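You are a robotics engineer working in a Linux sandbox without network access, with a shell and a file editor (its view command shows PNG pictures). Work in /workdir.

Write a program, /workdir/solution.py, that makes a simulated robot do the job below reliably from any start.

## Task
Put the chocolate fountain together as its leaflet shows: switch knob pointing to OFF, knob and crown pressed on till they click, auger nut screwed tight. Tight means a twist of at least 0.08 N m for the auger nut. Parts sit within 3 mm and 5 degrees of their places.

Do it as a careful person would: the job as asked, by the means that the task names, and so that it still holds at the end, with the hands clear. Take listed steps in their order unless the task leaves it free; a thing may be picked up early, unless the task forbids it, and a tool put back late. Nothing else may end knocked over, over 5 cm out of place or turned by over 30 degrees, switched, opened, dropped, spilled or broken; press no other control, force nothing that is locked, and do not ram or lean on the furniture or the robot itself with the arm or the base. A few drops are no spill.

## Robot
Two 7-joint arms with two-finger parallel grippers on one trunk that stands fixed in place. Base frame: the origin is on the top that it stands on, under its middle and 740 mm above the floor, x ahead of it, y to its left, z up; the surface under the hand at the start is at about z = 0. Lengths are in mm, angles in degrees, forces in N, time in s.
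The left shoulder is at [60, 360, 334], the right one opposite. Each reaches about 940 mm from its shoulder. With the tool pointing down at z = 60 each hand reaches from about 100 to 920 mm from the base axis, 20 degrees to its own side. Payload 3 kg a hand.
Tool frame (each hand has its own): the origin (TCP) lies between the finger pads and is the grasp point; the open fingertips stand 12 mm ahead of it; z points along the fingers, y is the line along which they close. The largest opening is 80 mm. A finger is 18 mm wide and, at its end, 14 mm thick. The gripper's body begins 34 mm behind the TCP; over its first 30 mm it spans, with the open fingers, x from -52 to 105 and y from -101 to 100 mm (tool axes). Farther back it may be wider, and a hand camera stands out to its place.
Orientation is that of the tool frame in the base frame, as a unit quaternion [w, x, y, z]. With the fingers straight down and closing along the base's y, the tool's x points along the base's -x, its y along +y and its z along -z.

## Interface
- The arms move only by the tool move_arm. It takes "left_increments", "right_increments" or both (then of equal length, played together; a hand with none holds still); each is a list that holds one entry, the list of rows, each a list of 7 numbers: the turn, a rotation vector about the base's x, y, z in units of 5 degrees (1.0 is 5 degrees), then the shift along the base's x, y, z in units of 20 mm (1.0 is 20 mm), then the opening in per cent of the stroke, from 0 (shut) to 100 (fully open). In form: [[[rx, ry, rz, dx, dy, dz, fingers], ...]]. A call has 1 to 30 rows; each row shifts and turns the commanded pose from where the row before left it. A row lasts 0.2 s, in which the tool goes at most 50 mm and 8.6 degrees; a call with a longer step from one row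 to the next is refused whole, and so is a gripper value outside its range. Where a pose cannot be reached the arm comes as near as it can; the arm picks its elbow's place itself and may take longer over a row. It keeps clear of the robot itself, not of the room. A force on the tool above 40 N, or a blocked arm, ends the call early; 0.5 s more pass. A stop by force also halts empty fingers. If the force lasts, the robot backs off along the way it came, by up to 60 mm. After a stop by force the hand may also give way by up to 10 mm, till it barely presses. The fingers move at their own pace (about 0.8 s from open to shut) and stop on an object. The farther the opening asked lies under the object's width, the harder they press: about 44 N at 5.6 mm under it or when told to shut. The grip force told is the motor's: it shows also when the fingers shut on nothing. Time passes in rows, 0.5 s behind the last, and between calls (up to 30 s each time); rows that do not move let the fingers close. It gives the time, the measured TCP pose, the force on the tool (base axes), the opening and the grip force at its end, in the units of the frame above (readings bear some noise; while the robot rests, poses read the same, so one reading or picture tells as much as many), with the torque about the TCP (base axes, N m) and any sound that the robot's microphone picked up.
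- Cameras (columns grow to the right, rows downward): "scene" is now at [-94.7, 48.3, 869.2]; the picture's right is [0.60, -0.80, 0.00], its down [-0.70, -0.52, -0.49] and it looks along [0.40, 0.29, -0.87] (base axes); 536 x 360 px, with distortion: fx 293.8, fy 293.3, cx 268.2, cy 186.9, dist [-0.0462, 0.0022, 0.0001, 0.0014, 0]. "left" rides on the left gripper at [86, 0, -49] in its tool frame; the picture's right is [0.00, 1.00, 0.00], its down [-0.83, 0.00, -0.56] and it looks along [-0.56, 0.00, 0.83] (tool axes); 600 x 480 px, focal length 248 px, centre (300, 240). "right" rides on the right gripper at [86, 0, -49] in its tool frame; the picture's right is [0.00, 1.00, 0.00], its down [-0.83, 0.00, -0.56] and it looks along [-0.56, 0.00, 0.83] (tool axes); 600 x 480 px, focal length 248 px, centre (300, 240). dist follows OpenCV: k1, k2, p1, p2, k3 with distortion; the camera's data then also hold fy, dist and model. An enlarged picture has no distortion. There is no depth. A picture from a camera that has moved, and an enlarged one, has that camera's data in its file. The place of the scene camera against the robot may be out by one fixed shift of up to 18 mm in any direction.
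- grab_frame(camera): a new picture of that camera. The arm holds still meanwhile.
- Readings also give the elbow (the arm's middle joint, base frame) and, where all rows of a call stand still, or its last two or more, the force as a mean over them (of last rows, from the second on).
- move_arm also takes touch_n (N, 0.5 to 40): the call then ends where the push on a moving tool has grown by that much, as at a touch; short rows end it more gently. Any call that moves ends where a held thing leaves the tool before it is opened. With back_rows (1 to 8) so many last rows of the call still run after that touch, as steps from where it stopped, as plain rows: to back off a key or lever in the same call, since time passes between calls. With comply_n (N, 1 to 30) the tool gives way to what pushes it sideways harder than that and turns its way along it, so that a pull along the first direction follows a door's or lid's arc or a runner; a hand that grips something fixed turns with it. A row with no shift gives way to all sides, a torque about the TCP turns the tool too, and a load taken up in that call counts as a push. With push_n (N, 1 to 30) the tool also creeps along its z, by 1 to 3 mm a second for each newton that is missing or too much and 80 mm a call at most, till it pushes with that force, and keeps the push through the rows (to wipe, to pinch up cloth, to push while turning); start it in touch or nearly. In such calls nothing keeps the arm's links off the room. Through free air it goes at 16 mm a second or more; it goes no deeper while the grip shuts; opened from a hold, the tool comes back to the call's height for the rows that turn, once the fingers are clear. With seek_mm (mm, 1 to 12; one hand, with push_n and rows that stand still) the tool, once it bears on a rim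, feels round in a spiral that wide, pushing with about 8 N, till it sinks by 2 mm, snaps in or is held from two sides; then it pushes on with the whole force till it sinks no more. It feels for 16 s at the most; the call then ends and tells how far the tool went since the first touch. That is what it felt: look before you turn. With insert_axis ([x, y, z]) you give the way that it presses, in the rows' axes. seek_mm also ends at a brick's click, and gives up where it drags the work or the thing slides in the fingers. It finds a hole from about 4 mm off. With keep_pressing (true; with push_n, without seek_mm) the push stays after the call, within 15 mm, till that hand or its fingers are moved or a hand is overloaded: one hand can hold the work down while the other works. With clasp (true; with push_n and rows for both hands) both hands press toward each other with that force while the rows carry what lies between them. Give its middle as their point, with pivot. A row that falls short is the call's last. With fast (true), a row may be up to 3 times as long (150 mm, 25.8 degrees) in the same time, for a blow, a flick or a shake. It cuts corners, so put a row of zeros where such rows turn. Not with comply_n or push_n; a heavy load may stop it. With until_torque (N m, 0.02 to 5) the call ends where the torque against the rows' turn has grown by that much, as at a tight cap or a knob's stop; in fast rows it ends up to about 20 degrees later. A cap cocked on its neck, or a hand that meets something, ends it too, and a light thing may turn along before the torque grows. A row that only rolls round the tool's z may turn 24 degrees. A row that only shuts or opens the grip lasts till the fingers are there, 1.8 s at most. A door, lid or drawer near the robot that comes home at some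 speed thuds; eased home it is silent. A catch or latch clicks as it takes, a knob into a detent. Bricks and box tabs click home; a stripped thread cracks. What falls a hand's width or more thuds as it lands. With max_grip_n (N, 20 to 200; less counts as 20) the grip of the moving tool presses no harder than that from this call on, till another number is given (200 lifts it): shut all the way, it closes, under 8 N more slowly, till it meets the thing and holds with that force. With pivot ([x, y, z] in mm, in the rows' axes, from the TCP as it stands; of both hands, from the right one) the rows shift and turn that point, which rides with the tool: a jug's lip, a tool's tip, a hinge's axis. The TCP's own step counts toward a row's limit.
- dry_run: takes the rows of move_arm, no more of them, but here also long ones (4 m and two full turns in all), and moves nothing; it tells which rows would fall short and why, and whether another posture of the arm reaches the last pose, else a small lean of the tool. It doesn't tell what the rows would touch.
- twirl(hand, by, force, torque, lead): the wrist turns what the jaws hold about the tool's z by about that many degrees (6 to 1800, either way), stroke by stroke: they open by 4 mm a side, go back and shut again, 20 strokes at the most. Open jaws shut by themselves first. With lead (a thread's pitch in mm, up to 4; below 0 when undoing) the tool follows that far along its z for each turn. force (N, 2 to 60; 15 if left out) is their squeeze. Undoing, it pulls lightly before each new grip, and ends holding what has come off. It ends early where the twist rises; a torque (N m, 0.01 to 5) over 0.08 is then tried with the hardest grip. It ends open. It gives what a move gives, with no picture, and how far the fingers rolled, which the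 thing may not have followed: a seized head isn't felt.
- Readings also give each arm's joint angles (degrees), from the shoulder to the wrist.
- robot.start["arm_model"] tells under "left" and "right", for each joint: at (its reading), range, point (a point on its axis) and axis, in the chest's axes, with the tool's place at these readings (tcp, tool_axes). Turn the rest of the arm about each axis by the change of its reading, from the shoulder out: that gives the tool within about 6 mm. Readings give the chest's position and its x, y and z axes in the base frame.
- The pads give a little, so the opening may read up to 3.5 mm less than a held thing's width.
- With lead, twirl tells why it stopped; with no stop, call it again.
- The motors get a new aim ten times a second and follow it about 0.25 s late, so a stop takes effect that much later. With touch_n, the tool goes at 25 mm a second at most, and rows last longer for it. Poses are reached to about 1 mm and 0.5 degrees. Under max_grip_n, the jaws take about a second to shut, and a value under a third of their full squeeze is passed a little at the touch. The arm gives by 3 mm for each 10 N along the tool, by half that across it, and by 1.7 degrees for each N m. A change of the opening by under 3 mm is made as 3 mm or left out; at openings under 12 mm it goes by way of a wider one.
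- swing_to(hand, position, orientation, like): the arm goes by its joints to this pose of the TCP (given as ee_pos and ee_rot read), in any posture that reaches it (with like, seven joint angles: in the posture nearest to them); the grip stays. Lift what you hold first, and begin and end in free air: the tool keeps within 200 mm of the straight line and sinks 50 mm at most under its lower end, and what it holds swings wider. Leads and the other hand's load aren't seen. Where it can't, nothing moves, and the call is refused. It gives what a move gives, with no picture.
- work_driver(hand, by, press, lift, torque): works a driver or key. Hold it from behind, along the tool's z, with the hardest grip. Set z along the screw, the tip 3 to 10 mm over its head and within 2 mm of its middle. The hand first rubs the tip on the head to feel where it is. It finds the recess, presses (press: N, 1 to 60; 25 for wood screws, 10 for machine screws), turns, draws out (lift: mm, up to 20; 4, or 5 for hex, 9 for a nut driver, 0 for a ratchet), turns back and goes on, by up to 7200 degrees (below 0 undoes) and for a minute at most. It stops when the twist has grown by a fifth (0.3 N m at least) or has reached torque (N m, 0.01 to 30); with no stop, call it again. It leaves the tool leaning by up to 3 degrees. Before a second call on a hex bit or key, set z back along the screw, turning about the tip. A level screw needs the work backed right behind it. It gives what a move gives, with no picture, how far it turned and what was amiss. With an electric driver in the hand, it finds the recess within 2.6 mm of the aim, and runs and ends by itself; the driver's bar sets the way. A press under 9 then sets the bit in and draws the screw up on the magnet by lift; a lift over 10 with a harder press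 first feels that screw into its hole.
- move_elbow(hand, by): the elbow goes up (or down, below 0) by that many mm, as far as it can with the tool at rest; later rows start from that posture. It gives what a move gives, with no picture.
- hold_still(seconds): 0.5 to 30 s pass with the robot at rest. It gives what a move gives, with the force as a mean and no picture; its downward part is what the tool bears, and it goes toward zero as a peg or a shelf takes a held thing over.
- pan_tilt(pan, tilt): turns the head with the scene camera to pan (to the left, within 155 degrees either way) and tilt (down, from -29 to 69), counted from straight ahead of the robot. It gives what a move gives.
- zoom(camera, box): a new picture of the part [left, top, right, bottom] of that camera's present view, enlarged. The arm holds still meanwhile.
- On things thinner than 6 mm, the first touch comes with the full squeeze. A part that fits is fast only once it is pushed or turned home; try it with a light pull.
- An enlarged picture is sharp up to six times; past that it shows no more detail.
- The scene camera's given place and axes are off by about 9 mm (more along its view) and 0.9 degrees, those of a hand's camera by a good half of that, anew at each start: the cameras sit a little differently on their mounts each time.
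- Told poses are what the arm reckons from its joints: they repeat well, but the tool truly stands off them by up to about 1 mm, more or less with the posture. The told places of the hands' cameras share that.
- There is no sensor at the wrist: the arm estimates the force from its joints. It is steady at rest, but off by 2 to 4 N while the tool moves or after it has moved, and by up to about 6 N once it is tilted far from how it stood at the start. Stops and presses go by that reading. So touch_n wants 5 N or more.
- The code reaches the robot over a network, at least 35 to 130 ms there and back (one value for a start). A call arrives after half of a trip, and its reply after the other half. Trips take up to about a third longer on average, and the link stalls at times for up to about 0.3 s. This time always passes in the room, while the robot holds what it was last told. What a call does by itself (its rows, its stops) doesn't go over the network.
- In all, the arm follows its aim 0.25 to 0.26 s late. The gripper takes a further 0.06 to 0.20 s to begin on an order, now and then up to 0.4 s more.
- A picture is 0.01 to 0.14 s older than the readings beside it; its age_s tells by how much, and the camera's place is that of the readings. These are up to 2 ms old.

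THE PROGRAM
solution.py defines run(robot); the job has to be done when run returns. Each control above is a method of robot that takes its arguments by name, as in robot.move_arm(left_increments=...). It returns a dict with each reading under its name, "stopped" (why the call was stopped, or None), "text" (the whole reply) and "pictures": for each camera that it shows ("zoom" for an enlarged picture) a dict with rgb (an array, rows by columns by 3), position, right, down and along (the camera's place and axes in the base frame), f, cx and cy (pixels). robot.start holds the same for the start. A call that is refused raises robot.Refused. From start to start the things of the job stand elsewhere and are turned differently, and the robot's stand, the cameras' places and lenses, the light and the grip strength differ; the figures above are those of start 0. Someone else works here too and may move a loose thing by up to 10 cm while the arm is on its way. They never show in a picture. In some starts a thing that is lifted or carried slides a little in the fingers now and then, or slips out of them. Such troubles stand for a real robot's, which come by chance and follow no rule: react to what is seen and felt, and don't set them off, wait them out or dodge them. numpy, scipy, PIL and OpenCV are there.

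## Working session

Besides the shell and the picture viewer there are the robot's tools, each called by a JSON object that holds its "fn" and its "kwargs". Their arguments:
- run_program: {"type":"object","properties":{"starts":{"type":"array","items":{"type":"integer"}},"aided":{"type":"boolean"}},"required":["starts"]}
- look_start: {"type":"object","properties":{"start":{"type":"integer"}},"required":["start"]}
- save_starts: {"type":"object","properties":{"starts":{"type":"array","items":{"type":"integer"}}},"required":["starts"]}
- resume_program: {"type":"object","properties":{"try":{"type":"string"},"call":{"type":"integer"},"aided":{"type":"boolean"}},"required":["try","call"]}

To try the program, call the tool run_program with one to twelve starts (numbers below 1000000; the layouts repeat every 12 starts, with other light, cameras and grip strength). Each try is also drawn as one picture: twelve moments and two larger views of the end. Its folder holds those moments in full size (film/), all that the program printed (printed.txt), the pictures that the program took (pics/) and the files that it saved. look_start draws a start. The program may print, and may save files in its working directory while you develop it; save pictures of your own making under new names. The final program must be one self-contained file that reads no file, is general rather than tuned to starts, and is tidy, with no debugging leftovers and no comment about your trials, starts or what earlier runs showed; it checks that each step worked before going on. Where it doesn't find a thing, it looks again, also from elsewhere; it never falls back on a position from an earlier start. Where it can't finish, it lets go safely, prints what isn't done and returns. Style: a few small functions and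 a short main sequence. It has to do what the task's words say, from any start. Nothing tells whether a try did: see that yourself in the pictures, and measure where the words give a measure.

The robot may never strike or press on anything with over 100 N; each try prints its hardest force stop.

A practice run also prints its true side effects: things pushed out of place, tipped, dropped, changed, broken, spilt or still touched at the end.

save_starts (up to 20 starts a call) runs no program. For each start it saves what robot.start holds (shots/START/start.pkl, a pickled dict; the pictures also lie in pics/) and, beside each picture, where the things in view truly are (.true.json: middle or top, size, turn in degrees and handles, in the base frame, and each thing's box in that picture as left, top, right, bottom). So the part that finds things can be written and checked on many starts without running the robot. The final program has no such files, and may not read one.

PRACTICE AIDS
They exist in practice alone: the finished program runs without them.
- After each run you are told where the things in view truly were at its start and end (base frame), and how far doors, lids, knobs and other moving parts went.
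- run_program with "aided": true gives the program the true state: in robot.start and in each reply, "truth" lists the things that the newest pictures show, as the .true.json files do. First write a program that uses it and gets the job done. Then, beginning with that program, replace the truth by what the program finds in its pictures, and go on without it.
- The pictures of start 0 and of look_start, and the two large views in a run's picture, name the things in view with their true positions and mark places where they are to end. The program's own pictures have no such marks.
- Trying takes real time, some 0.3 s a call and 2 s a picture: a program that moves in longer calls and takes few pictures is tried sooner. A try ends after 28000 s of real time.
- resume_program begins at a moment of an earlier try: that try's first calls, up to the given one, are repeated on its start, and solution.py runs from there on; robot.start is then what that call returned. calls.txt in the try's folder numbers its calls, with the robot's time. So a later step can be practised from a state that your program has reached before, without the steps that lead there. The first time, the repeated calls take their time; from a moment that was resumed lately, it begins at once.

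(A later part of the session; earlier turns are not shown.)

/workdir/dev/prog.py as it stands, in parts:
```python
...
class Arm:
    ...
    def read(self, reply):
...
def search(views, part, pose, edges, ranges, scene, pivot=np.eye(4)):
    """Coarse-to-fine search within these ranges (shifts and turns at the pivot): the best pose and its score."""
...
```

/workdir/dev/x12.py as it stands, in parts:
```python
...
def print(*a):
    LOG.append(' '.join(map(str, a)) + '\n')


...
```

{"fn": "run_program", "kwargs": {"starts": [80,81,82,83,84,85,86,87,88,89,90,91], "aided": true}}

```text
start 80: the program ran to its end; ended at 660 s after 374 calls; force stops 0; side effects: pump leaflet was pushed out of place; picture: runs/049_start80/film.png
truly, at the start (base frame, mm): fountain base middle [316.0, 471.0, 40.0], turned -91.0 degrees; steel basin middle [385.0, 690.0, 22.0], turned -65.0 degrees; large tier middle [404.0, 312.0, 13.0], turned -94.0 degrees; medium tier middle [250.0, 327.0, 13.0], turned -90.0 degrees; small tier middle [310.0, 195.0, 12.0], turned -90.0 degrees; switch knob middle [126.0, 226.0, 9.0], turned -22.0 degrees; crown middle [392.0, 152.0, 9.0], turned -55.0 degrees; pump leaflet middle [589.0, 140.0, 133.0], turned -90.0 degrees; prize wheel leaflet middle [675.0, -187.0, 133.0], turned 0.0 degrees; fountain leaflet middle [589.0, 570.0, 133.0], turned -90.0 degrees; thumb nut middle [309.0, -76.0, 123.0], turned -90.0 degrees; thumb nut middle [265.0, 1.0, 123.0], turned -90.0 degrees; clamp ring middle [265.0, -39.0, 116.0], turned -90.0 degrees; pump housing middle [265.0, -67.0, 97.0], turned -90.0 degrees; thumb nut middle [221.0, -76.0, 123.0], turned -90.0 degrees; pump motor middle [265.0, -50.0, 61.0], turned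 -90.0 degrees
truly, at the end (base frame, mm): fountain base middle [352.0, 492.0, 40.0], turned -79.0 degrees; steel basin middle [379.0, 497.0, 74.0], turned -68.0 degrees; auger middle [379.0, 497.0, 133.0], turned -79.0 degrees; tower middle [386.0, 500.0, 120.0], turned -68.0 degrees; large tier middle [379.0, 497.0, 108.0], turned -76.0 degrees; medium tier middle [312.0, 120.0, 26.0], turned -118.0 degrees; small tier middle [311.0, 197.0, 12.0], turned -89.0 degrees; switch knob middle [279.0, 477.0, 35.0], turned -79.0 degrees; crown middle [377.0, 154.0, 9.0], turned -48.0 degrees; auger nut middle [205.0, 581.0, 12.0], turned -103.0 degrees; thumb nut middle [309.0, -76.0, 123.0], turned -90.0 degrees; drying stand middle [181.0, 654.0, 12.0], turned -101.0 degrees; thumb nut middle [221.0, -76.0, 123.0], turned -90.0 degrees; clamp ring middle [265.0, -39.0, 116.0], turned -90.0 degrees; pump housing middle [265.0, -67.0, 97.0], turned -90.0 degrees; lock cap middle [265.0, -50.0, 94.0], turned -90.0 degrees
Trouble: the large tier slipped out of the fingers.
Trouble: the medium tier slipped out of the fingers.
Trouble: the medium tier is not in the fingers as it was gripped.
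Trouble: the medium tier is not in the fingers as it was gripped.
Trouble: the medium tier is not in the fingers as it was gripped.
Trouble: the medium tier is not in the fingers as it was gripped.
Trouble: the medium tier is not in the fingers as it was gripped.
Not done: medium tier, small tier, crown, auger nut
t 659.9 calls 374

start 81: the program ran to its end; ended at 1412 s after 748 calls; force stops 0; side effects: none; picture: runs/049_start81/film.png
truly, at the start (base frame, mm): fountain base middle [352.0, 480.0, 40.0], turned -91.0 degrees; steel basin middle [386.0, 692.0, 22.0], turned -68.0 degrees; auger middle [215.0, 649.0, 79.0], turned -76.0 degrees; tower middle [202.0, 794.0, 65.0], turned -52.0 degrees; large tier middle [400.0, 312.0, 13.0], turned -94.0 degrees; medium tier middle [232.0, 315.0, 13.0], turned -77.0 degrees; small tier middle [310.0, 195.0, 12.0], turned -90.0 degrees; switch knob middle [215.0, 218.0, 9.0], turned -48.0 degrees; crown middle [439.0, 192.0, 9.0], turned -95.0 degrees; auger nut middle [154.0, 492.0, 12.0], turned -67.0 degrees; pump leaflet middle [589.0, 140.0, 133.0], turned -90.0 degrees; thumb nut middle [265.0, 1.0, 123.0], turned -90.0 degrees; thumb nut middle [309.0, -76.0, 123.0], turned -90.0 degrees; clamp ring middle [265.0, -39.0, 116.0], turned -90.0 degrees; pump housing middle [265.0, -67.0, 97.0], turned -90.0 degrees; thumb nut middle [221.0, -76.0, 123.0], turned -90.0 degrees
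truly, at the end (base frame, mm): fountain base middle [352.0, 480.0, 40.0], turned -91.0 degrees; steel basin middle [380.0, 480.0, 74.0], turned -91.0 degrees; auger middle [379.0, 480.0, 133.0], turned -91.0 degrees; tower middle [388.0, 480.0, 120.0], turned -90.0 degrees; large tier middle [380.0, 479.0, 108.0], turned -112.0 degrees; medium tier middle [380.0, 480.0, 135.0], turned -18.0 degrees; small tier middle [380.0, 480.0, 159.0], turned -31.0 degrees; switch knob middle [277.0, 481.0, 35.0], turned -91.0 degrees; crown middle [380.0, 480.0, 185.0], turned -69.0 degrees; auger nut middle [443.0, 501.0, 103.0], turned -169.0 degrees; thumb nut middle [309.0, -76.0, 123.0], turned -90.0 degrees; drying stand middle [215.0, 649.0, 12.0], turned -96.0 degrees; thumb nut middle [221.0, -76.0, 123.0], turned -90.0 degrees; clamp ring middle [265.0, -39.0, 116.0], turned -90.0 degrees; pump housing middle [265.0, -67.0, 97.0], turned -90.0 degrees; coin trap middle [265.0, -50.0, 86.0], turned -90.0 degrees
r slipped out of the fingers.
Trouble: the large tier slipped out of the fingers.
Trouble: the medium tier slipped out of the fingers.
Trouble: the small tier slipped out of the fingers.
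Trouble: the crown slipped out of the fingers.
Trouble: the left arm cannot reach the place.
Trouble: the auger nut slipped out of the fingers.
Trouble: the left arm cannot reach the place.
Trouble: the left arm cannot reach the place.
Trouble: the left arm cannot reach the place.
Trouble: the left arm cannot reach the place.
Trouble: the left arm cannot reach the place.
Not done: auger nut
t 1411.9 calls 748

start 82: the program ran to its end; ended at 738 s after 427 calls; force stops 0; side effects: pump leaflet was pushed out of place; picture: runs/049_start82/film.png
truly, at the start (base frame, mm): fountain base middle [355.0, 476.0, 40.0], turned -85.0 degrees; steel basin middle [381.0, 703.0, 22.0], turned -72.0 degrees; large tier middle [400.0, 310.0, 13.0], turned -90.0 degrees; medium tier middle [234.0, 307.0, 13.0], turned -102.0 degrees; small tier middle [310.0, 195.0, 12.0], turned -90.0 degrees; switch knob middle [163.0, 190.0, 9.0], turned -35.0 degrees; crown middle [440.0, 188.0, 9.0], turned -73.0 degrees; fountain leaflet middle [589.0, 570.0, 133.0], turned -90.0 degrees; pump leaflet middle [589.0, 140.0, 133.0], turned -90.0 degrees; prize wheel leaflet middle [675.0, -186.0, 133.0], turned 0.0 degrees; thumb nut middle [309.0, -76.0, 123.0], turned -90.0 degrees; thumb nut middle [265.0, 1.0, 123.0], turned -90.0 degrees; clamp ring middle [265.0, -39.0, 116.0], turned -90.0 degrees; pump housing middle [265.0, -67.0, 97.0], turned -90.0 degrees; feeder leaflet middle [791.0, 320.0, 133.0], turned 90.0 degrees; gable middle [953.0, 90.0, 66.0], turned -180.0 degrees
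truly, at the end (base frame, mm): fountain base middle [355.0, 477.0, 40.0], turned -85.0 degrees; steel basin middle [383.0, 480.0, 74.0], turned -84.0 degrees; auger middle [383.0, 479.0, 133.0], turned -85.0 degrees; tower middle [391.0, 481.0, 120.0], turned -84.0 degrees; large tier middle [382.0, 480.0, 108.0], turned -85.0 degrees; medium tier middle [383.0, 479.0, 135.0], turned -37.0 degrees; small tier middle [359.0, -14.0, 26.0], turned 93.0 degrees; switch knob middle [281.0, 470.0, 35.0], turned -85.0 degrees; crown middle [440.0, 188.0, 9.0], turned -73.0 degrees; auger nut middle [221.0, 619.0, 12.0], turned -89.0 degrees; thumb nut middle [309.0, -75.0, 123.0], turned -90.0 degrees; thumb nut middle [221.0, -76.0, 123.0], turned -90.0 degrees; clamp ring middle [265.0, -39.0, 116.0], turned -90.0 degrees; drying stand middle [146.0, 596.0, 12.0], turned -66.0 degrees; pump housing middle [265.0, -67.0, 97.0], turned -90.0 degrees; coin trap middle [265.0, -50.0, 86.0], turned -90.0 degrees
Trouble: the large tier slipped out of the fingers.
Trouble: the medium tier slipped out of the fingers.
Trouble: the small tier slipped out of the fingers.
Trouble: the fingers did not close on the small tier.
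Trouble: the fingers did not close on the small tier.
Trouble: the small tier is not in the fingers as it was gripped.
Trouble: the small tier is not in the fingers as it was gripped.
Trouble: the small tier is not in the fingers as it was gripped.
Not done: small tier, crown, auger nut
t 738.0 calls 427

start 83: the program ran to its end; ended at 1305 s after 610 calls; force stops 0; side effects: pump leaflet was pushed out of place; picture: runs/049_start83/film.png
truly, at the start (base frame, mm): fountain base middle [355.0, 481.0, 40.0], turned -89.0 degrees; steel basin middle [385.0, 690.0, 22.0], turned -65.0 degrees; auger middle [147.0, 621.0, 79.0], turned -42.0 degrees; tower middle [222.0, 766.0, 65.0], turned -42.0 degrees; large tier middle [390.0, 316.0, 13.0], turned -85.0 degrees; medium tier middle [221.0, 333.0, 13.0], turned -98.0 degrees; small tier middle [310.0, 195.0, 12.0], turned -90.0 degrees; switch knob middle [231.0, 196.0, 9.0], turned 4.0 degrees; crown middle [403.0, 138.0, 9.0], turned -91.0 degrees; auger nut middle [174.0, 524.0, 12.0], turned -102.0 degrees; pump leaflet middle [589.0, 140.0, 133.0], turned -90.0 degrees; thumb nut middle [309.0, -76.0, 123.0], turned -90.0 degrees; thumb nut middle [265.0, 1.0, 123.0], turned -90.0 degrees; drying stand middle [147.0, 621.0, 12.0], turned -62.0 degrees; clamp ring middle [265.0, -39.0, 116.0], turned -90.0 degrees; pump housing middle [265.0, -67.0, 97.0], turned -90.0 degrees
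truly, at the end (base frame, mm): fountain base middle [355.0, 481.0, 40.0], turned -89.0 degrees; steel basin middle [382.0, 481.0, 74.0], turned -88.0 degrees; auger middle [383.0, 481.0, 133.0], turned -178.0 degrees; tower middle [378.0, 474.0, 120.0], turned 152.0 degrees; large tier middle [382.0, 482.0, 108.0], turned -96.0 degrees; medium tier middle [382.0, 482.0, 135.0], turned -48.0 degrees; small tier middle [302.0, 394.0, 12.0], turned 112.0 degrees; switch knob middle [281.0, 479.0, 35.0], turned -89.0 degrees; crown middle [403.0, 138.0, 9.0], turned -91.0 degrees; auger nut middle [174.0, 524.0, 12.0], turned -102.0 degrees; thumb nut middle [309.0, -76.0, 123.0], turned -90.0 degrees; thumb nut middle [221.0, -76.0, 123.0], turned -90.0 degrees; clamp ring middle [265.0, -39.0, 116.0], turned -90.0 degrees; drying stand middle [147.0, 622.0, 12.0], turned -62.0 degrees; pump housing middle [265.0, -67.0, 97.0], turned -90.0 degrees; lock cap middle [265.0, -50.0, 94.0], turned -90.0 degrees
the fingers.
Trouble: the tower slipped out of the fingers.
Trouble: the large tier slipped out of the fingers.
Trouble: the medium tier slipped out of the fingers.
Trouble: the small tier slipped out of the fingers.
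Trouble: the small tier is not in the fingers as it was gripped.
Trouble: the small tier is not in the fingers as it was gripped.
Trouble: the small tier is not in the fingers as it was gripped.
Trouble: the small tier is not in the fingers as it was gripped.
Trouble: the small tier is not in the fingers as it was gripped.
Not done: small tier, crown, auger nut
t 1305.2 calls 610

start 84: the program ran to its end; ended at 3570 s after 1432 calls; force stops 0; side effects: none; picture: runs/049_start84/film.png
truly, at the start (base frame, mm): fountain base middle [335.0, 466.0, 40.0], turned -92.0 degrees; steel basin middle [385.0, 690.0, 22.0], turned -65.0 degrees; auger middle [199.0, 650.0, 79.0], turned -86.0 degrees; tower middle [236.0, 808.0, 65.0], turned -31.0 degrees; large tier middle [400.0, 310.0, 13.0], turned -90.0 degrees; medium tier middle [217.0, 311.0, 13.0], turned -100.0 degrees; small tier middle [310.0, 195.0, 12.0], turned -90.0 degrees; switch knob middle [110.0, 253.0, 9.0], turned -20.0 degrees; crown middle [402.0, 175.0, 9.0], turned -70.0 degrees; auger nut middle [176.0, 554.0, 12.0], turned -99.0 degrees; pump leaflet middle [589.0, 140.0, 133.0], turned -90.0 degrees; thumb nut middle [309.0, -76.0, 123.0], turned -90.0 degrees; thumb nut middle [265.0, 1.0, 123.0], turned -90.0 degrees; clamp ring middle [265.0, -39.0, 116.0], turned -90.0 degrees; prize wheel leaflet middle [675.0, -187.0, 133.0], turned 0.0 degrees; pump housing middle [265.0, -67.0, 97.0], turned -90.0 degrees
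truly, at the end (base frame, mm): fountain base middle [335.0, 466.0, 40.0], turned -92.0 degrees; steel basin middle [362.0, 466.0, 74.0], turned -92.0 degrees; auger middle [362.0, 466.0, 133.0], turned 178.0 degrees; tower middle [370.0, 465.0, 120.0], turned -92.0 degrees; large tier middle [362.0, 465.0, 108.0], turned -31.0 degrees; medium tier middle [362.0, 465.0, 135.0], turned -40.0 degrees; small tier middle [361.0, 465.0, 159.0], turned -33.0 degrees; switch knob middle [260.0, 469.0, 35.0], turned -92.0 degrees; crown middle [362.0, 465.0, 185.0], turned -18.0 degrees; auger nut middle [166.0, 782.0, 12.0], turned -9.0 degrees; thumb nut middle [309.0, -76.0, 123.0], turned -90.0 degrees; drying stand middle [199.0, 650.0, 12.0], turned -106.0 degrees; thumb nut middle [221.0, -76.0, 123.0], turned -90.0 degrees; clamp ring middle [265.0, -39.0, 116.0], turned -90.0 degrees; pump housing middle [265.0, -67.0, 97.0], turned -90.0 degrees; lock cap middle [265.0, -50.0, 94.0], turned -90.0 degrees
Trouble: the crown slipped out of the fingers.
Trouble: the auger nut slipped out of the fingers.
Trouble: the hand cannot get a good grip on the auger nut.
Trouble: the hand cannot get a good grip on the auger nut.
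Trouble: the hand cannot get a good grip on the auger nut.
Trouble: the hand cannot get a good grip on the auger nut.
Trouble: the hand cannot get a good grip on the auger nut.
Not done: auger nut
t 3570.2 calls 1432

start 85: the program ran to its end; ended at 3220 s after 1501 calls; force stops 0; side effects: none; picture: runs/049_start85/film.png
truly, at the start (base frame, mm): fountain base middle [345.0, 480.0, 40.0], turned -93.0 degrees; steel basin middle [385.0, 690.0, 22.0], turned -65.0 degrees; auger middle [223.0, 688.0, 79.0], turned -52.0 degrees; tower middle [121.0, 655.0, 65.0], turned -57.0 degrees; large tier middle [400.0, 310.0, 13.0], turned -90.0 degrees; medium tier middle [269.0, 330.0, 13.0], turned -95.0 degrees; small tier middle [310.0, 195.0, 12.0], turned -90.0 degrees; switch knob middle [170.0, 248.0, 9.0], turned 8.0 degrees; crown middle [416.0, 200.0, 9.0], turned -81.0 degrees; auger nut middle [185.0, 471.0, 12.0], turned -77.0 degrees; pump leaflet middle [589.0, 140.0, 133.0], turned -90.0 degrees; thumb nut middle [309.0, -76.0, 123.0], turned -90.0 degrees; thumb nut middle [265.0, 1.0, 123.0], turned -90.0 degrees; clamp ring middle [265.0, -39.0, 116.0], turned -90.0 degrees; pump housing middle [265.0, -67.0, 97.0], turned -90.0 degrees; thumb nut middle [221.0, -76.0, 123.0], turned -90.0 degrees
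truly, at the end (base frame, mm): fountain base middle [345.0, 480.0, 40.0], turned -93.0 degrees; steel basin middle [373.0, 478.0, 74.0], turned -93.0 degrees; auger middle [372.0, 478.0, 133.0], turned -1.0 degrees; tower middle [370.0, 485.0, 120.0], turned 27.0 degrees; large tier middle [374.0, 478.0, 108.0], turned -36.0 degrees; medium tier middle [373.0, 478.0, 135.0], turned -62.0 degrees; small tier middle [373.0, 478.0, 159.0], turned -74.0 degrees; switch knob middle [270.0, 485.0, 35.0], turned -93.0 degrees; crown middle [373.0, 478.0, 185.0], turned -41.0 degrees; auger nut middle [105.0, 791.0, 12.0], turned 176.0 degrees; thumb nut middle [309.0, -76.0, 123.0], turned -90.0 degrees; drying stand middle [234.0, 690.0, 12.0], turned -74.0 degrees; thumb nut middle [221.0, -76.0, 123.0], turned -90.0 degrees; clamp ring middle [265.0, -39.0, 116.0], turned -90.0 degrees; pump housing middle [265.0, -67.0, 97.0], turned -90.0 degrees; lock cap middle [265.0, -50.0, 94.0], turned -90.0 degrees
 fingers.
Trouble: the large tier slipped out of the fingers.
Trouble: the medium tier slipped out of the fingers.
Trouble: the small tier slipped out of the fingers.
Trouble: the crown slipped out of the fingers.
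Trouble: the auger nut slipped out of the fingers.
Trouble: the hand cannot get a good grip on the auger nut.
Trouble: the hand cannot get a good grip on the auger nut.
Trouble: the hand cannot get a good grip on the auger nut.
Trouble: the hand cannot get a good grip on the auger nut.
Trouble: the hand cannot get a good grip on the auger nut.
Not done: auger nut
t 3220.0 calls 1501

start 86: the program ran to its end; ended at 470 s after 235 calls; force stops 0; side effects: none; picture: runs/049_start86/film.png
truly, at the start (base frame, mm): fountain base middle [357.0, 466.0, 40.0], turned -89.0 degrees; steel basin middle [385.0, 690.0, 22.0], turned -65.0 degrees; auger middle [219.0, 636.0, 79.0], turned -93.0 degrees; tower middle [367.0, 831.0, 65.0], turned -39.0 degrees; large tier middle [400.0, 310.0, 13.0], turned -90.0 degrees; medium tier middle [208.0, 315.0, 13.0], turned -103.0 degrees; small tier middle [310.0, 195.0, 12.0], turned -90.0 degrees; switch knob middle [208.0, 216.0, 9.0], turned -46.0 degrees; crown middle [449.0, 160.0, 9.0], turned -75.0 degrees; auger nut middle [172.0, 499.0, 12.0], turned -71.0 degrees; pump leaflet middle [589.0, 140.0, 133.0], turned -90.0 degrees; prize wheel leaflet middle [675.0, -187.0, 133.0], turned 0.0 degrees; thumb nut middle [309.0, -76.0, 123.0], turned -90.0 degrees; thumb nut middle [265.0, 1.0, 123.0], turned -90.0 degrees; clamp ring middle [265.0, -39.0, 116.0], turned -90.0 degrees; pump housing middle [265.0, -67.0, 97.0], turned -90.0 degrees
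truly, at the end (base frame, mm): fountain base middle [356.0, 466.0, 40.0], turned -89.0 degrees; steel basin middle [442.0, 489.0, 70.0], turned 131.0 degrees; auger middle [219.0, 636.0, 79.0], turned -93.0 degrees; tower middle [367.0, 831.0, 65.0], turned -39.0 degrees; large tier middle [400.0, 310.0, 13.0], turned -90.0 degrees; medium tier middle [208.0, 315.0, 13.0], turned -103.0 degrees; small tier middle [310.0, 195.0, 12.0], turned -90.0 degrees; switch knob middle [282.0, 464.0, 35.0], turned -89.0 degrees; crown middle [449.0, 160.0, 9.0], turned -75.0 degrees; auger nut middle [172.0, 499.0, 12.0], turned -71.0 degrees; thumb nut middle [309.0, -76.0, 123.0], turned -90.0 degrees; drying stand middle [219.0, 636.0, 12.0], turned -113.0 degrees; thumb nut middle [221.0, -76.0, 123.0], turned -90.0 degrees; clamp ring middle [265.0, -39.0, 116.0], turned -90.0 degrees; pump housing middle [265.0, -67.0, 97.0], turned -90.0 degrees; lock cap middle [265.0, -50.0, 94.0], turned -90.0 degrees
Trouble: the switch knob slipped out of the fingers.
Trouble: the basin slipped out of the fingers.
Trouble: the left arm cannot reach the place.
Trouble: the left arm cannot reach the place.
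Trouble: the left arm cannot reach the place.
Trouble: the left arm cannot reach the place.
Trouble: the left arm cannot reach the place.
Not done: basin, auger, tower, large tier, medium tier, small tier, crown, auger nut
t 470.2 calls 235

start 87: the program did not end by itself; ended at 465 s after 253 calls; force stops 0; side effects: cf auger is still touched; picture: runs/049_start87/film.png
truly, at the start (base frame, mm): fountain base middle [357.0, 477.0, 40.0], turned -96.0 degrees; steel basin middle [385.0, 690.0, 22.0], turned -65.0 degrees; auger middle [174.0, 642.0, 79.0], turned -59.0 degrees; tower middle [133.0, 739.0, 65.0], turned -3.0 degrees; large tier middle [400.0, 310.0, 13.0], turned -90.0 degrees; medium tier middle [215.0, 317.0, 13.0], turned -82.0 degrees; small tier middle [310.0, 195.0, 12.0], turned -90.0 degrees; switch knob middle [100.0, 240.0, 9.0], turned 0.0 degrees; crown middle [439.0, 185.0, 9.0], turned -76.0 degrees; auger nut middle [189.0, 508.0, 12.0], turned -119.0 degrees; pump leaflet middle [589.0, 140.0, 133.0], turned -90.0 degrees; drying stand middle [174.0, 642.0, 12.0], turned -79.0 degrees; feeder leaflet middle [791.0, 320.0, 133.0], turned 90.0 degrees; prize wheel leaflet middle [675.0, -187.0, 133.0], turned 0.0 degrees; thumb nut middle [309.0, -76.0, 123.0], turned -90.0 degrees; thumb nut middle [265.0, 1.0, 123.0], turned -90.0 degrees
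truly, at the end (base frame, mm): fountain base middle [357.0, 477.0, 40.0], turned -96.0 degrees; steel basin middle [385.0, 473.0, 74.0], turned -95.0 degrees; auger middle [337.0, 675.0, 62.0], turned -9.0 degrees; tower middle [133.0, 739.0, 65.0], turned -3.0 degrees; large tier middle [400.0, 310.0, 13.0], turned -90.0 degrees; medium tier middle [215.0, 317.0, 13.0], turned -82.0 degrees; small tier middle [310.0, 195.0, 12.0], turned -90.0 degrees; switch knob middle [283.0, 484.0, 35.0], turned -96.0 degrees; crown middle [439.0, 185.0, 9.0], turned -76.0 degrees; auger nut middle [189.0, 508.0, 12.0], turned -119.0 degrees; drying stand middle [174.0, 642.0, 12.0], turned -79.0 degrees; fountain leaflet middle [589.0, 570.0, 133.0], turned -90.0 degrees; thumb nut middle [309.0, -76.0, 123.0], turned -90.0 degrees; thumb nut middle [221.0, -76.0, 123.0], turned -90.0 degrees; clamp ring middle [265.0, -39.0, 116.0], turned -90.0 degrees; pump housing middle [265.0, -67.0, 97.0], turned -90.0 degrees

start 88: the program ran to its end; ended at 2096 s after 686 calls; force stops 0; side effects: none; picture: runs/049_start88/film.png
truly, at the start (base frame, mm): fountain base middle [351.0, 479.0, 40.0], turned -96.0 degrees; steel basin middle [385.0, 690.0, 22.0], turned -65.0 degrees; auger middle [233.0, 641.0, 79.0], turned -64.0 degrees; large tier middle [400.0, 310.0, 13.0], turned -90.0 degrees; medium tier middle [263.0, 315.0, 13.0], turned -80.0 degrees; small tier middle [310.0, 195.0, 12.0], turned -90.0 degrees; switch knob middle [168.0, 284.0, 9.0], turned -39.0 degrees; crown middle [446.0, 157.0, 9.0], turned -67.0 degrees; pump leaflet middle [589.0, 140.0, 133.0], turned -90.0 degrees; fountain leaflet middle [589.0, 570.0,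 133.0], turned -90.0 degrees; thumb nut middle [309.0, -76.0, 123.0], turned -90.0 degrees; thumb nut middle [265.0, 1.0, 123.0], turned -90.0 degrees; prize wheel leaflet middle [675.0, -187.0, 133.0], turned 0.0 degrees; clamp ring middle [265.0, -39.0, 116.0], turned -90.0 degrees; pump housing middle [265.0, -67.0, 97.0], turned -90.0 degrees; drying stand middle [233.0, 641.0, 12.0], turned -84.0 degrees
truly, at the end (base frame, mm): fountain base middle [351.0, 478.0, 40.0], turned -96.0 degrees; steel basin middle [378.0, 476.0, 74.0], turned -96.0 degrees; auger middle [379.0, 572.0, 12.0], turned 65.0 degrees; tower middle [140.0, 680.0, 65.0], turned -16.0 degrees; large tier middle [400.0, 310.0, 13.0], turned -90.0 degrees; medium tier middle [263.0, 315.0, 13.0], turned -80.0 degrees; small tier middle [310.0, 195.0, 12.0], turned -90.0 degrees; switch knob middle [277.0, 486.0, 35.0], turned -96.0 degrees; crown middle [446.0, 157.0, 9.0], turned -67.0 degrees; auger nut middle [194.0, 560.0, 12.0], turned -106.0 degrees; thumb nut middle [309.0, -76.0, 123.0], turned -90.0 degrees; drying stand middle [233.0, 641.0, 12.0], turned -84.0 degrees; thumb nut middle [221.0, -76.0, 123.0], turned -90.0 degrees; clamp ring middle [265.0, -39.0, 116.0], turned -90.0 degrees; pump housing middle [265.0, -67.0, 97.0], turned -90.0 degrees; lock cap middle [265.0, -50.0, 94.0], turned -90.0 degrees
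Trouble: the switch knob slipped out of the fingers.
Trouble: the switch knob slipped out of the fingers.
Trouble: the basin slipped out of the fingers.
Trouble: the basin slipped out of the fingers.
Trouble: the auger slipped out of the fingers.
Trouble: the auger is not where it was expected.
Trouble: the auger is not where it was expected.
Trouble: the auger is not where it was expected.
Trouble: the left arm cannot reach the place.
Trouble: the auger is not where it was expected.
Not done: auger, tower, large tier, medium tier, small tier, crown, auger nut
t 2095.4 calls 686

start 89: the program ran to its end; ended at 580 s after 334 calls; force stops 0; side effects: none; picture: runs/049_start89/film.png
truly, at the start (base frame, mm): fountain base middle [355.0, 470.0, 40.0], turned -87.0 degrees; steel basin middle [385.0, 690.0, 22.0], turned -65.0 degrees; auger middle [192.0, 628.0, 79.0], turned -78.0 degrees; tower middle [314.0, 837.0, 65.0], turned -58.0 degrees; large tier middle [400.0, 310.0, 13.0], turned -90.0 degrees; medium tier middle [258.0, 304.0, 13.0], turned -85.0 degrees; small tier middle [310.0, 195.0, 12.0], turned -90.0 degrees; switch knob middle [133.0, 256.0, 9.0], turned -13.0 degrees; crown middle [391.0, 209.0, 9.0], turned -82.0 degrees; auger nut middle [190.0, 501.0, 12.0], turned -107.0 degrees; pump leaflet middle [589.0, 140.0, 133.0], turned -90.0 degrees; thumb nut middle [265.0, 1.0, 123.0], turned -90.0 degrees; thumb nut middle [309.0, -76.0, 123.0], turned -90.0 degrees; clamp ring middle [265.0, -39.0, 116.0], turned -90.0 degrees; pump housing middle [265.0, -67.0, 97.0], turned -90.0 degrees; thumb nut middle [221.0, -76.0, 123.0], turned -90.0 degrees
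truly, at the end (base frame, mm): fountain base middle [355.0, 470.0, 40.0], turned -87.0 degrees; steel basin middle [382.0, 472.0, 74.0], turned -87.0 degrees; auger middle [382.0, 472.0, 133.0], turned -86.0 degrees; tower middle [391.0, 473.0, 120.0], turned -87.0 degrees; large tier middle [382.0, 472.0, 108.0], turned -141.0 degrees; medium tier middle [451.0, 582.0, 13.0], turned -97.0 degrees; small tier middle [310.0, 195.0, 12.0], turned -90.0 degrees; switch knob middle [281.0, 466.0, 35.0], turned -87.0 degrees; crown middle [391.0, 209.0, 9.0], turned -82.0 degrees; auger nut middle [190.0, 501.0, 12.0], turned -107.0 degrees; thumb nut middle [309.0, -76.0, 123.0], turned -90.0 degrees; thumb nut middle [221.0, -76.0, 123.0], turned -90.0 degrees; drying stand middle [192.0, 629.0, 12.0], turned -98.0 degrees; clamp ring middle [265.0, -39.0, 116.0], turned -90.0 degrees; pump housing middle [265.0, -67.0, 97.0], turned -90.0 degrees; lock cap middle [265.0, -50.0, 94.0], turned -90.0 degrees
Trouble: the large tier slipped out of the fingers.
Trouble: the medium tier slipped out of the fingers.
Trouble: the left arm cannot reach the place.
Trouble: the left arm cannot reach the place.
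Trouble: the left arm cannot reach the place.
Trouble: the left arm cannot reach the place.
Trouble: the left arm cannot reach the place.
Not done: medium tier, small tier, crown, auger nut
t 580.2 calls 334

start 90: the program ran to its end; ended at 759 s after 408 calls; force stops 0; side effects: none; picture: runs/049_start90/film.png
truly, at the start (base frame, mm): fountain base middle [354.0, 481.0, 40.0], turned -94.0 degrees; steel basin middle [385.0, 690.0, 22.0], turned -65.0 degrees; auger middle [217.0, 645.0, 79.0], turned -66.0 degrees; tower middle [156.0, 745.0, 65.0], turned -5.0 degrees; large tier middle [400.0, 310.0, 13.0], turned -90.0 degrees; medium tier middle [261.0, 298.0, 13.0], turned -89.0 degrees; small tier middle [310.0, 195.0, 12.0], turned -90.0 degrees; switch knob middle [140.0, 257.0, 9.0], turned -24.0 degrees; crown middle [408.0, 202.0, 9.0], turned -92.0 degrees; auger nut middle [171.0, 430.0, 12.0], turned -95.0 degrees; pump leaflet middle [589.0, 140.0, 133.0], turned -90.0 degrees; prize wheel leaflet middle [675.0, -187.0, 133.0], turned 0.0 degrees; drying stand middle [217.0, 645.0, 12.0], turned -86.0 degrees; thumb nut middle [309.0, -76.0, 123.0], turned -90.0 degrees; thumb nut middle [265.0, 1.0, 123.0], turned -90.0 degrees; clamp ring middle [265.0, -39.0, 116.0], turned -90.0 degrees
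truly, at the end (base frame, mm): fountain base middle [354.0, 481.0, 40.0], turned -94.0 degrees; steel basin middle [381.0, 479.0, 74.0], turned -88.0 degrees; auger middle [381.0, 480.0, 133.0], turned -94.0 degrees; tower middle [389.0, 479.0, 120.0], turned -88.0 degrees; large tier middle [380.0, 478.0, 108.0], turned -46.0 degrees; medium tier middle [493.0, 512.0, 25.0], turned -88.0 degrees; small tier middle [310.0, 195.0, 12.0], turned -90.0 degrees; switch knob middle [279.0, 486.0, 35.0], turned -94.0 degrees; crown middle [408.0, 202.0, 9.0], turned -92.0 degrees; auger nut middle [171.0, 430.0, 12.0], turned -95.0 degrees; thumb nut middle [309.0, -76.0, 123.0], turned -90.0 degrees; drying stand middle [217.0, 645.0, 12.0], turned -86.0 degrees; thumb nut middle [221.0, -76.0, 123.0], turned -90.0 degrees; clamp ring middle [265.0, -39.0, 116.0], turned -90.0 degrees; pump housing middle [265.0, -67.0, 97.0], turned -90.0 degrees; lock cap middle [265.0, -50.0, 94.0], turned -90.0 degrees
Trouble: the large tier slipped out of the fingers.
Trouble: the medium tier slipped out of the fingers.
Trouble: the left arm cannot reach the place.
Trouble: the fingers met something beside the medium tier.
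Trouble: the left arm cannot reach the place.
Trouble: the left arm cannot reach the place.
Trouble: the left arm cannot reach the place.
Not done: medium tier, small tier, crown, auger nut
t 759.3 calls 408

start 91: the program ran to its end; ended at 905 s after 508 calls; force stops 0; side effects: none; picture: runs/049_start91/film.png
truly, at the start (base frame, mm): fountain base middle [338.0, 490.0, 40.0], turned -90.0 degrees; steel basin middle [385.0, 690.0, 22.0], turned -65.0 degrees; auger middle [220.0, 659.0, 79.0], turned -71.0 degrees; tower middle [116.0, 635.0, 65.0], turned -36.0 degrees; large tier middle [386.0, 336.0, 13.0], turned -92.0 degrees; medium tier middle [195.0, 337.0, 13.0], turned -87.0 degrees; small tier middle [301.0, 213.0, 12.0], turned -96.0 degrees; switch knob middle [135.0, 210.0, 9.0], turned -33.0 degrees; crown middle [418.0, 232.0, 9.0], turned -108.0 degrees; auger nut middle [198.0, 523.0, 12.0], turned -85.0 degrees; pump leaflet middle [589.0, 140.0, 133.0], turned -90.0 degrees; drying stand middle [220.0, 659.0, 12.0], turned -91.0 degrees; thumb nut middle [309.0, -76.0, 123.0], turned -90.0 degrees; thumb nut middle [265.0, 1.0, 123.0], turned -90.0 degrees; clamp ring middle [265.0, -39.0, 116.0], turned -90.0 degrees; prize wheel leaflet middle [675.0, -187.0, 133.0], turned 0.0 degrees
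truly, at the end (base frame, mm): fountain base middle [338.0, 490.0, 40.0], turned -90.0 degrees; steel basin middle [366.0, 490.0, 74.0], turned -90.0 degrees; auger middle [365.0, 490.0, 133.0], turned -90.0 degrees; tower middle [374.0, 491.0, 120.0], turned -90.0 degrees; large tier middle [365.0, 491.0, 108.0], turned 0.0 degrees; medium tier middle [366.0, 492.0, 135.0], turned -89.0 degrees; small tier middle [366.0, 491.0, 159.0], turned -20.0 degrees; switch knob middle [263.0, 490.0, 35.0], turned -90.0 degrees; crown middle [463.0, 440.0, 9.0], turned 99.0 degrees; auger nut middle [198.0, 523.0, 12.0], turned -85.0 degrees; thumb nut middle [309.0, -76.0, 123.0], turned -90.0 degrees; drying stand middle [220.0, 659.0, 12.0], turned -91.0 degrees; thumb nut middle [221.0, -76.0, 123.0], turned -90.0 degrees; clamp ring middle [265.0, -39.0, 116.0], turned -90.0 degrees; pump housing middle [265.0, -67.0, 97.0], turned -90.0 degrees; lock cap middle [265.0, -50.0, 94.0], turned -90.0 degrees
Trouble: the large tier slipped out of the fingers.
Trouble: the medium tier slipped out of the fingers.
Trouble: the small tier slipped out of the fingers.
Trouble: the crown slipped out of the fingers.
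Trouble: the left arm cannot reach the place.
Trouble: the left arm cannot reach the place.
Trouble: the left arm cannot reach the place.
Trouble: the left arm cannot reach the place.
Trouble: the left arm cannot reach the place.
Not done: crown, auger nut
t 905.2 calls 508
```

```bash
cd /workdir; python3 dev/rec.py 049 2>&1 | cut -c1-700; tail -3 runs/049_start87/calls.txt; cat runs/049_start87/printed.txt | tail -5; ls runs/049_start87
```

```text
== 049_start80
DROP large tier @459,387,155 TRUE large 411,349,13 tilt 0 awu(412,350,13 t0 0.95) TRUE large 368,481,108 tilt 0 OK
DROP medium tier @347,484,250 TRUE medium 327,388,21 tilt 154 awu(327,389,21 t153 0.89) TRUE medium 270,378,13 tilt 180 awu(270,379,12 t179 0.93) T:medium tier HOLD?. T:medium tier HOLD?. T:medium tier HOLD?. T:medium tier HOLD?. T:medium tier HOLD?.
== 049_start81
T:switch knob SLIP. TRUE switch 313,295,9 tilt 0 awu(313,294,8 t0 0.95) TRUE switch 277,481,35 tilt 0 OK
 T:basin LOST. TRUE basin 350,755,22 tilt 0 awu(351,755,21 t0 0.97) TRUE basin 379,479,74 tilt 0 OK
DROP tower @313,720,98 TRUE tower 289,621,33 tilt 99 -.49 awu(286,620,25 t99 0.90) TRUE tower 379,726,32 tilt 98 awu(380,724,23 t98 0.82) TRUE tower 388,480,120 tilt 0 OK
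DROP large tier @459,373,139 TRUE large 418,346,13 tilt 0 awu(419,346,13 t0 0.97) TRUE large 380,479,108 tilt 0 OK
DROP medium tier @428,562,190 TRUE medium 408,630,13 tilt 0 awu(408,629,12 t0 0.96) TRUE medium 380,480,135 tilt 0 OK
DROP small tier @426,481,224 TRUE small 436,468,131 tilt 43 awu(437,468,130 t42 0.90) TRUE small 380,480,159 tilt 0 OK
DROP crown @466,381,159 TRUE crown 474,347,9 tilt 0 awu(475,346,9 t0 0.98) T:REACH. awu(475,346,8 t1 0.98) TRUE crown 380,480,185 tilt 0 OK
DROP auger nut @403,484,238 TRUE auger 443,501,103 tilt 127 -.42 awu(442,500,103 t127 0.79) T:REACH. awu(443,500,103 t124 0.82) T:REACH. awu(443,500,103 t124 0.80) T:REACH. awu(443,500,103 t124 0.74) T:REACH. awu(443,500,103 t124 0.78) T:REACH.
== 049_start82
DROP large tier @449,354,97 TRUE large 412,329,13 tilt 0 awu(411,329,13 t0 0.96) TRUE large 383,480,108 tilt 0 OK
DROP medium tier @296,676,73 TRUE medium 298,626,13 tilt 0 awu(297,626,13 t0 0.94) TRUE medium 383,479,135 tilt 0 OK
DROP small tier @432,459,218 TRUE small 443,322,12 tilt 180 awu(442,322,12 t180 0.92) T:fingers did not close on the small tier. TRUE small 427,325,12 tilt 180 awu(426,325,12 t180 0.93) T:fingers did not close on the small tier. TRUE small 409,323,12 tilt 180 awu(408,324,12 t180 0.93) T:small tier HOLD?. T:small tier HOLD?. T:small tier HOLD?.
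== 049_start83
DROP switch knob @124,731,131 TRUE switch 188,704,9 tilt 0 awu(188,704,9 t1 0.96) TRUE switch 281,479,35 tilt 0 OK
DROP basin @400,551,102 TRUE basin 403,631,22 tilt 0 awu(402,631,22 t0 0.95) TRUE basin 383,482,74 tilt 0 OK
DROP auger @404,490,117 TRUE auger 395,479,80 tilt 86 -.27 -.42 awu(395,479,80 t87 0.82) T:auger SLIP. TRUE auger 349,664,67 tilt 0 -.27 awu(349,664,67 t0 0.90) TRUE auger 383,481,133 tilt 0 OK
DROP tower @308,710,100 TRUE tower 335,850,22 tilt 98 -.39 awu(330,856,25 t98 0.92) TRUE tower 378,474,120 tilt 0 OK
DROP large tier @469,331,200 TRUE large 417,302,13 tilt 0 awu(416,303,14 t0 0.98) TRUE large 382,482,108 tilt 0 OK
DROP medium tier @193,730,33 TRUE medium 274,714,13 tilt 0 awu(274,713,13 t0 0.96) TRUE medium 382,482,135 tilt 0 OK
DROP small tier @431,470,223 TRUE small 385,296,12 tilt 180 awu(385,297,12 t180 0.92) T:small tier HOLD?. T:small tier HOLD?. T:small tier HOLD?. T:small tier HOLD?. T:small tier HOLD?.
== 049_start84
DROP crown @432,377,188 TRUE crown 434,267,9 tilt 0 awu(434,266,8 t1 0.95) TRUE crown 362,465,185 tilt 0 OK
DROP auger nut @137,767,83 TRUE auger 152,770,12 tilt 97 awu(151,770,13 t97 0.63) awu(152,769,12 t97 0.91) TRUE auger 293,693,12 tilt 97 awu(292,692,11 t95 0.77) TRUE auger 166,779,12 tilt 97 awu(166,777,12 t97 0.74) TRUE auger 369,665,12 tilt 97 awu(368,663,11 t99 0.72) awu(369,663,12 t96 0.71) awu(369,663,11 t98 0.64) -.10 -.12 awu(266,460,65 t23 0.57) -.18 TRUE auger 173,781,12 tilt 97 awu(173,780,12 t96 0.78) TRUE auger 167,781,12 tilt 97 awu(167,779,11 t96 0.81) T:hand cannot get a good grip on the auger nut. awu(167,779,12 t96 0.77) awu(168,780,12 t96 0.76) awu(167,779,11 t96 0.80) awu(168,779,12 t98 0.71) awu(168,779,12 t95 0.80) awu(167,779,11 t98 0.83) TRUE auger 173,780,12 tilt 97 
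== 049_start85
DROP auger @377,514,128 TRUE auger 290,674,12 tilt 90 awu(276,673,41 t116 0.56) awu(291,674,11 t91 0.78) TRUE auger 372,478,133 tilt 0 OK
DROP tower @261,643,126 TRUE tower 86,596,32 tilt 98 awu(88,597,24 t98 0.81) TRUE tower 112,847,32 tilt 98 awu(112,846,24 t97 0.82) TRUE tower 368,487,120 tilt 0 OK
DROP large tier @471,435,218 TRUE large 436,404,60 tilt 70 awu(436,404,59 t69 0.87) TRUE large 372,479,108 tilt 0 OK
DROP medium tier @335,679,148 TRUE medium 297,716,19 tilt 7 awu(298,717,18 t7 0.96) TRUE medium 372,479,135 tilt 0 OK
DROP small tier @418,336,122 TRUE small 401,292,12 tilt 0 awu(402,292,11 t0 0.94) TRUE small 373,479,159 tilt 0 OK
DROP crown @454,353,151 TRUE crown 447,268,9 tilt 0 awu(448,269,8 t0 0.97) TRUE crown 373,478,185 tilt 0 OK
DROP auger nut @88,748,146 TRUE auger 149,809,12 tilt 97 awu(149,809,12 t98 0.78) TRUE auger 98,792,12 tilt 97 awu(98,792,11 t98 0.76) TRUE auger 103,792,12 tilt 97 awu(104,792,12 t97 0.76) TRUE auger 95,792,12 tilt 97 awu(96,792,12 t98 0.79) TRUE auger 102,791,12 tilt 97 awu(102,791,12 t97 0.77) awu(101,792,12 t97 0.75) T:hand cannot get a good grip on the auger nut. awu(101,792,12 t96 0.77) TRUE auger 393,634,12 tilt 97 awu(394,634,12 t97 0.76) TRUE auger 366,668,12 tilt 97 awu(366,669,11 t98 0.74) TRUE auger 97,792,12 tilt 97 awu(97,792,11 t98 0.80) TRUE auger 102,791,12 tilt 97 awu(103,791,12 t98 0.80) awu(101,792,12 t98 0.78) T:hand cannot get a good grip on the auger nut. awu(101,792,1
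== 049_start86
DROP switch knob @294,341,64 TRUE switch 273,281,9 tilt 0 awu(272,281,8 t0 0.96) TRUE switch 282,464,35 tilt 0 OK
DROP basin @390,478,115 TRUE basin 442,489,70 tilt 22 -.35 awu(435,486,51 t158 0.95) T:REACH. awu(435,485,51 t158 0.95) T:REACH. awu(435,486,51 t159 0.95) T:REACH. awu(435,486,51 t160 0.95) T:REACH. awu(435,486,51 t158 0.95) T:REACH.
== 049_start87
Traceback (most recent call last):
  File "/workdir/dev/rec.py", line 5, in <module>
    print('==', d.split('/')[-1]); out = []; last = None; on = False; lines = open(d + '/log.txt').read().split('\n')
                                                                              ~~~~^^^^^^^^^^^^^^^^
FileNotFoundError: [Errno 2] No such file or directory: '/workdir/runs/049_start87/log.txt'
251 461.7 s move_arm
252 462.7 s move_arm
253 464.9 s move_arm
calls.txt
ck_auger_held.pkl
ck_basin_done.pkl
ck_basin_held.pkl
ck_switch_knob_done.pkl
ck_switch_knob_held.pkl
film
film.png
pics
printed.txt
solution.py
```

```bash
cd /workdir; python3 dev/rec.py 049_start88 049_start89 049_start90 049_start91 2>&1 | cut -c1-900; tail -22 runs/049_start87/calls.txt; ls -la --time-style=full-iso runs/049_start87 runs/049_start86/log.txt runs/049_start88/log.txt; ls -la --time-style=full-iso runs/049_start87/pics | tail -3; free -m; dmesg 2>/dev/null | tail -3
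```

```text
== 049_start88
DROP switch knob @298,483,74 TRUE switch 188,524,9 tilt 0 awu(187,524,8 t0 0.97) T:switch knob SLIP. TRUE switch 103,780,9 tilt 0 awu(102,780,8 t1 0.96) TRUE switch 277,486,35 tilt 0 OK
 T:basin SLIP. TRUE basin 385,690,22 tilt 0 awu(385,690,22 t0 0.96) 
DROP basin @400,549,101 TRUE basin 409,638,22 tilt 0 awu(408,638,21 t0 0.95) TRUE basin 378,476,74 tilt 0 OK
DROP auger @313,604,106 TRUE auger 359,574,12 tilt 90 -.41 awu(359,574,11 t90 0.60) -.33 -.33 -.48 -.17 T:auger LOST. -.40 -.44 awu(359,574,11 t90 0.59) -.36 -.33 -.43 -.15 T:auger LOST. -.46 -.35 awu(359,574,11 t90 0.58) -.38 -.50 -.24 -.34 T:auger LOST. -.36 -.40 awu(359,574,11 t90 0.65) -.32 -.33 -.47 -.34 TRUE auger 379,572,12 tilt 90 awu(378,571,11 t90 0.84) T:REACH. -.46 -.44 -.49 -.31 -.35 -.29 -.50 T:auger LOST.
== 049_start89
DROP large tier @452,486,233 TRUE large 453,407,60 tilt 72 awu(453,407,60 t72 0.87) TRUE large 382,472,108 tilt 0 OK
DROP medium tier @440,490,239 TRUE medium 452,584,13 tilt 180 awu(452,585,12 t179 0.90) T:REACH. T:REACH. T:REACH. T:REACH. T:REACH.
== 049_start90
DROP large tier @388,480,221 TRUE large 454,378,56 tilt 54 awu(455,378,55 t54 0.92) TRUE large 381,480,108 tilt 0 OK
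DROP medium tier @440,492,239 TRUE medium 482,489,50 tilt 172 awu(483,489,50 t172 0.87) T:REACH. awu(483,488,50 t173 0.86) T:MET medium tier. awu(483,489,46 t178 0.86) T:REACH. awu(483,489,46 t178 0.87) T:REACH. awu(483,489,46 t178 0.88) TRUE medium 482,489,45 tilt 178 T:REACH.
== 049_start91
DROP large tier @456,359,241 TRUE large 404,304,13 tilt 0 awu(404,304,13 t0 0.98) TRUE large 365,490,108 tilt 0 OK
DROP medium tier @334,671,164 TRUE medium 288,714,13 tilt 0 awu(287,714,13 t0 0.97) TRUE medium 366,492,135 tilt 0 OK
DROP small tier @397,332,106 TRUE small 361,297,12 tilt 0 awu(360,297,12 t0 0.94) TRUE small 366,491,159 tilt 0 OK
DROP crown @449,389,136 TRUE crown 463,440,9 tilt 180 awu(462,440,9 t179 0.82) T:REACH. awu(462,440,9 t179 0.81) T:REACH. awu(462,440,9 t179 0.80) T:REACH. awu(462,440,9 t179 0.82) T:REACH. awu(462,440,9 t179 0.85) T:REACH.
232 376.7 s zoom
233 377.1 s dry_run
234 383.6 s move_arm
235 386.4 s move_arm
236 386.5 s zoom
237 407.7 s dry_run
238 414.3 s move_arm
239 417.0 s move_arm
240 417.1 s zoom
241 417.5 s dry_run
242 424.0 s move_arm
243 426.8 s move_arm
244 426.9 s zoom
245 447.7 s move_arm
246 448.7 s move_arm
247 448.9 s dry_run
248 455.4 s move_arm
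249 458.6 s move_arm
250 459.4 s move_arm
251 461.7 s move_arm
252 462.7 s move_arm
253 464.9 s move_arm
-rw-r--r-- 1 agent agent  7731 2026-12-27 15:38:37.858704131 +0000 runs/049_start86/log.txt
-rw-r--r-- 1 agent agent 22068 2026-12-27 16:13:24.577411583 +0000 runs/049_start88/log.txt

runs/049_start87:
total 42752
drwxr-xr-x   4 agent agent    4096 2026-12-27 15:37:37.913855296 +0000 .
drwxr-xr-x 118 agent agent    4096 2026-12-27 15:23:36.685893075 +0000 ..
-rw-r--r--   1 agent agent    4974 1970-01-01 00:00:00.000000000 +0000 calls.txt
-rw-r--r--   1 agent agent 8371684 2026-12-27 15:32:22.673869453 +0000 ck_auger_held.pkl
-rw-r--r--   1 agent agent 8371672 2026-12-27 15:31:26.629871970 +0000 ck_basin_done.pkl
-rw-r--r--   1 agent agent 8371506 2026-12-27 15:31:01.961873078 +0000 ck_basin_held.pkl
-rw-r--r--   1 agent agent 8371841 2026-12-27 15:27:19.345883076 +0000 ck_switch_knob_done.pkl
-rw-r--r--   1 agent agent 8371656 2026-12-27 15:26:44.301884649 +0000 ck_switch_knob_held.pkl
drwxr-xr-x   2 agent agent    4096 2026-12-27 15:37:35.421855408 +0000 film
-rw-r--r--   1 agent agent 1807687 1970-01-01 00:00:00.000000000 +0000 film.png
drwxr-xr-x   2 agent agent    4096 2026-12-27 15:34:54.605729993 +0000 pics
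-rw-r--r--   1 agent agent       0 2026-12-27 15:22:56.821894865 +0000 printed.txt
-rw-r--r--   1 agent agent   79792 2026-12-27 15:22:56.491797498 +0000 solution.py
-rw-r--r-- 1 agent agent 375360 1970-01-01 00:00:00.000000000 +0000 276_zoom.png
-rw-r--r-- 1 agent agent    196 1970-01-01 00:00:00.000000000 +0000 280_zoom.json
-rw-r--r-- 1 agent agent 359764 1970-01-01 00:00:00.000000000 +0000 280_zoom.png
               total        used        free      shared  buff/cache   available
Mem:            3984         323        3720          13         129        3661
Swap:              0           0           0
```

```bash
cd /workdir; python3 - <<'E'
import glob, re
for f in sorted(glob.glob('runs/0[34]*/log.txt')):
    L = open(f).read().split('\n')
    for i, l in enumerate(L):
        if 'left the tool' in l and 'stopped' in l:
            part = next((re.search(r'the (.*) slipped', x)[1] for x in L[i:i+3] if 'slipped' in x), '?')
            row = re.search(r'row (\d+)', l); z = re.search(r'z=(\[.*?\])', l)[1]
            land = next((re.search(r'middle (\[.*?\]).* tilt (\S+)', x).groups() for x in L[i:i+14] if 'any_way_up' in x and float(re.search(r'share (\S+)', x)[1]) > .79), None)
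            print(f[5:16], part, 'row', row and row[1], z, 'thud' in l, '->', land and (re.sub(r'\.\d+', '', land[0]), land[1]))
E
```

```text
038_start27 basin row 4 [410.3, 576.7, 147.7] False -> None
039_start37 switch knob row 24 [105.6, 779.7, 62.3] False -> None
040_start49 medium tier row 5 [278.7, 720.7, 135.0] False -> ('[221 757   18]', '7')
040_start55 medium tier row 10 [396.8, 590.4, 228.4] True -> ('[367 638  11]', '0')
040_start58 switch knob row 4 [116.5, 757.8, 54.6] False -> ('[106 749   8]', '1')
040_start59 tower row 8 [217.2, 759.2, 167.2] False -> ('[335 730  24]', '98')
042_start69 tower row 10 [398.9, 647.0, 301.8] True -> ('[478 790  26]', '100')
042_start69 tower row 3 [201.4, 747.0, 206.4] False -> ('[271 829  24]', '98')
042_start72 switch knob row 6 [100.8, 758.1, 81.0] False -> ('[ 97 765    7]', '179')
042_start72 basin row 6 [385.5, 533.0, 127.1] False -> ('[395  614  21]', '0')
042_start72 tower row 7 [396.3, 623.5, 274.9] True -> ('[462 544   24]', '98')
042_start75 large tier row 6 [400.3, 310.3, 62.8] False -> ('[399 311  12]', '1')
042_start76 basin row 5 [392.7, 586.7, 109.0] False -> ('[392 629.    21]', '0')
042_start76 basin row 3 [395.3, 553.8, 115.3] False -> ('[414  622  21]', '1')
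042_start77 switch knob row 6 [98.3, 776.9, 57.2] False -> ('[ 98 775    8]', '1')
049_start81 switch knob row 7 [316.4, 336.7, 75.9] False -> ('[312  294   8]', '0')
049_start83 auger row 6 [348.8, 664.5, 158.9] False -> ('[349  664  67]', '0')
049_start83 tower row 4 [308.7, 711.3, 219.2] False -> ('[329 856  24]', '98')
049_start88 switch knob row 15 [99.3, 779.6, 63.3] False -> ('[102 779   8]', '1')
049_start88 basin row 5 [384.5, 690.5, 46.6] False -> ('[384 690.    21]', '0')
```

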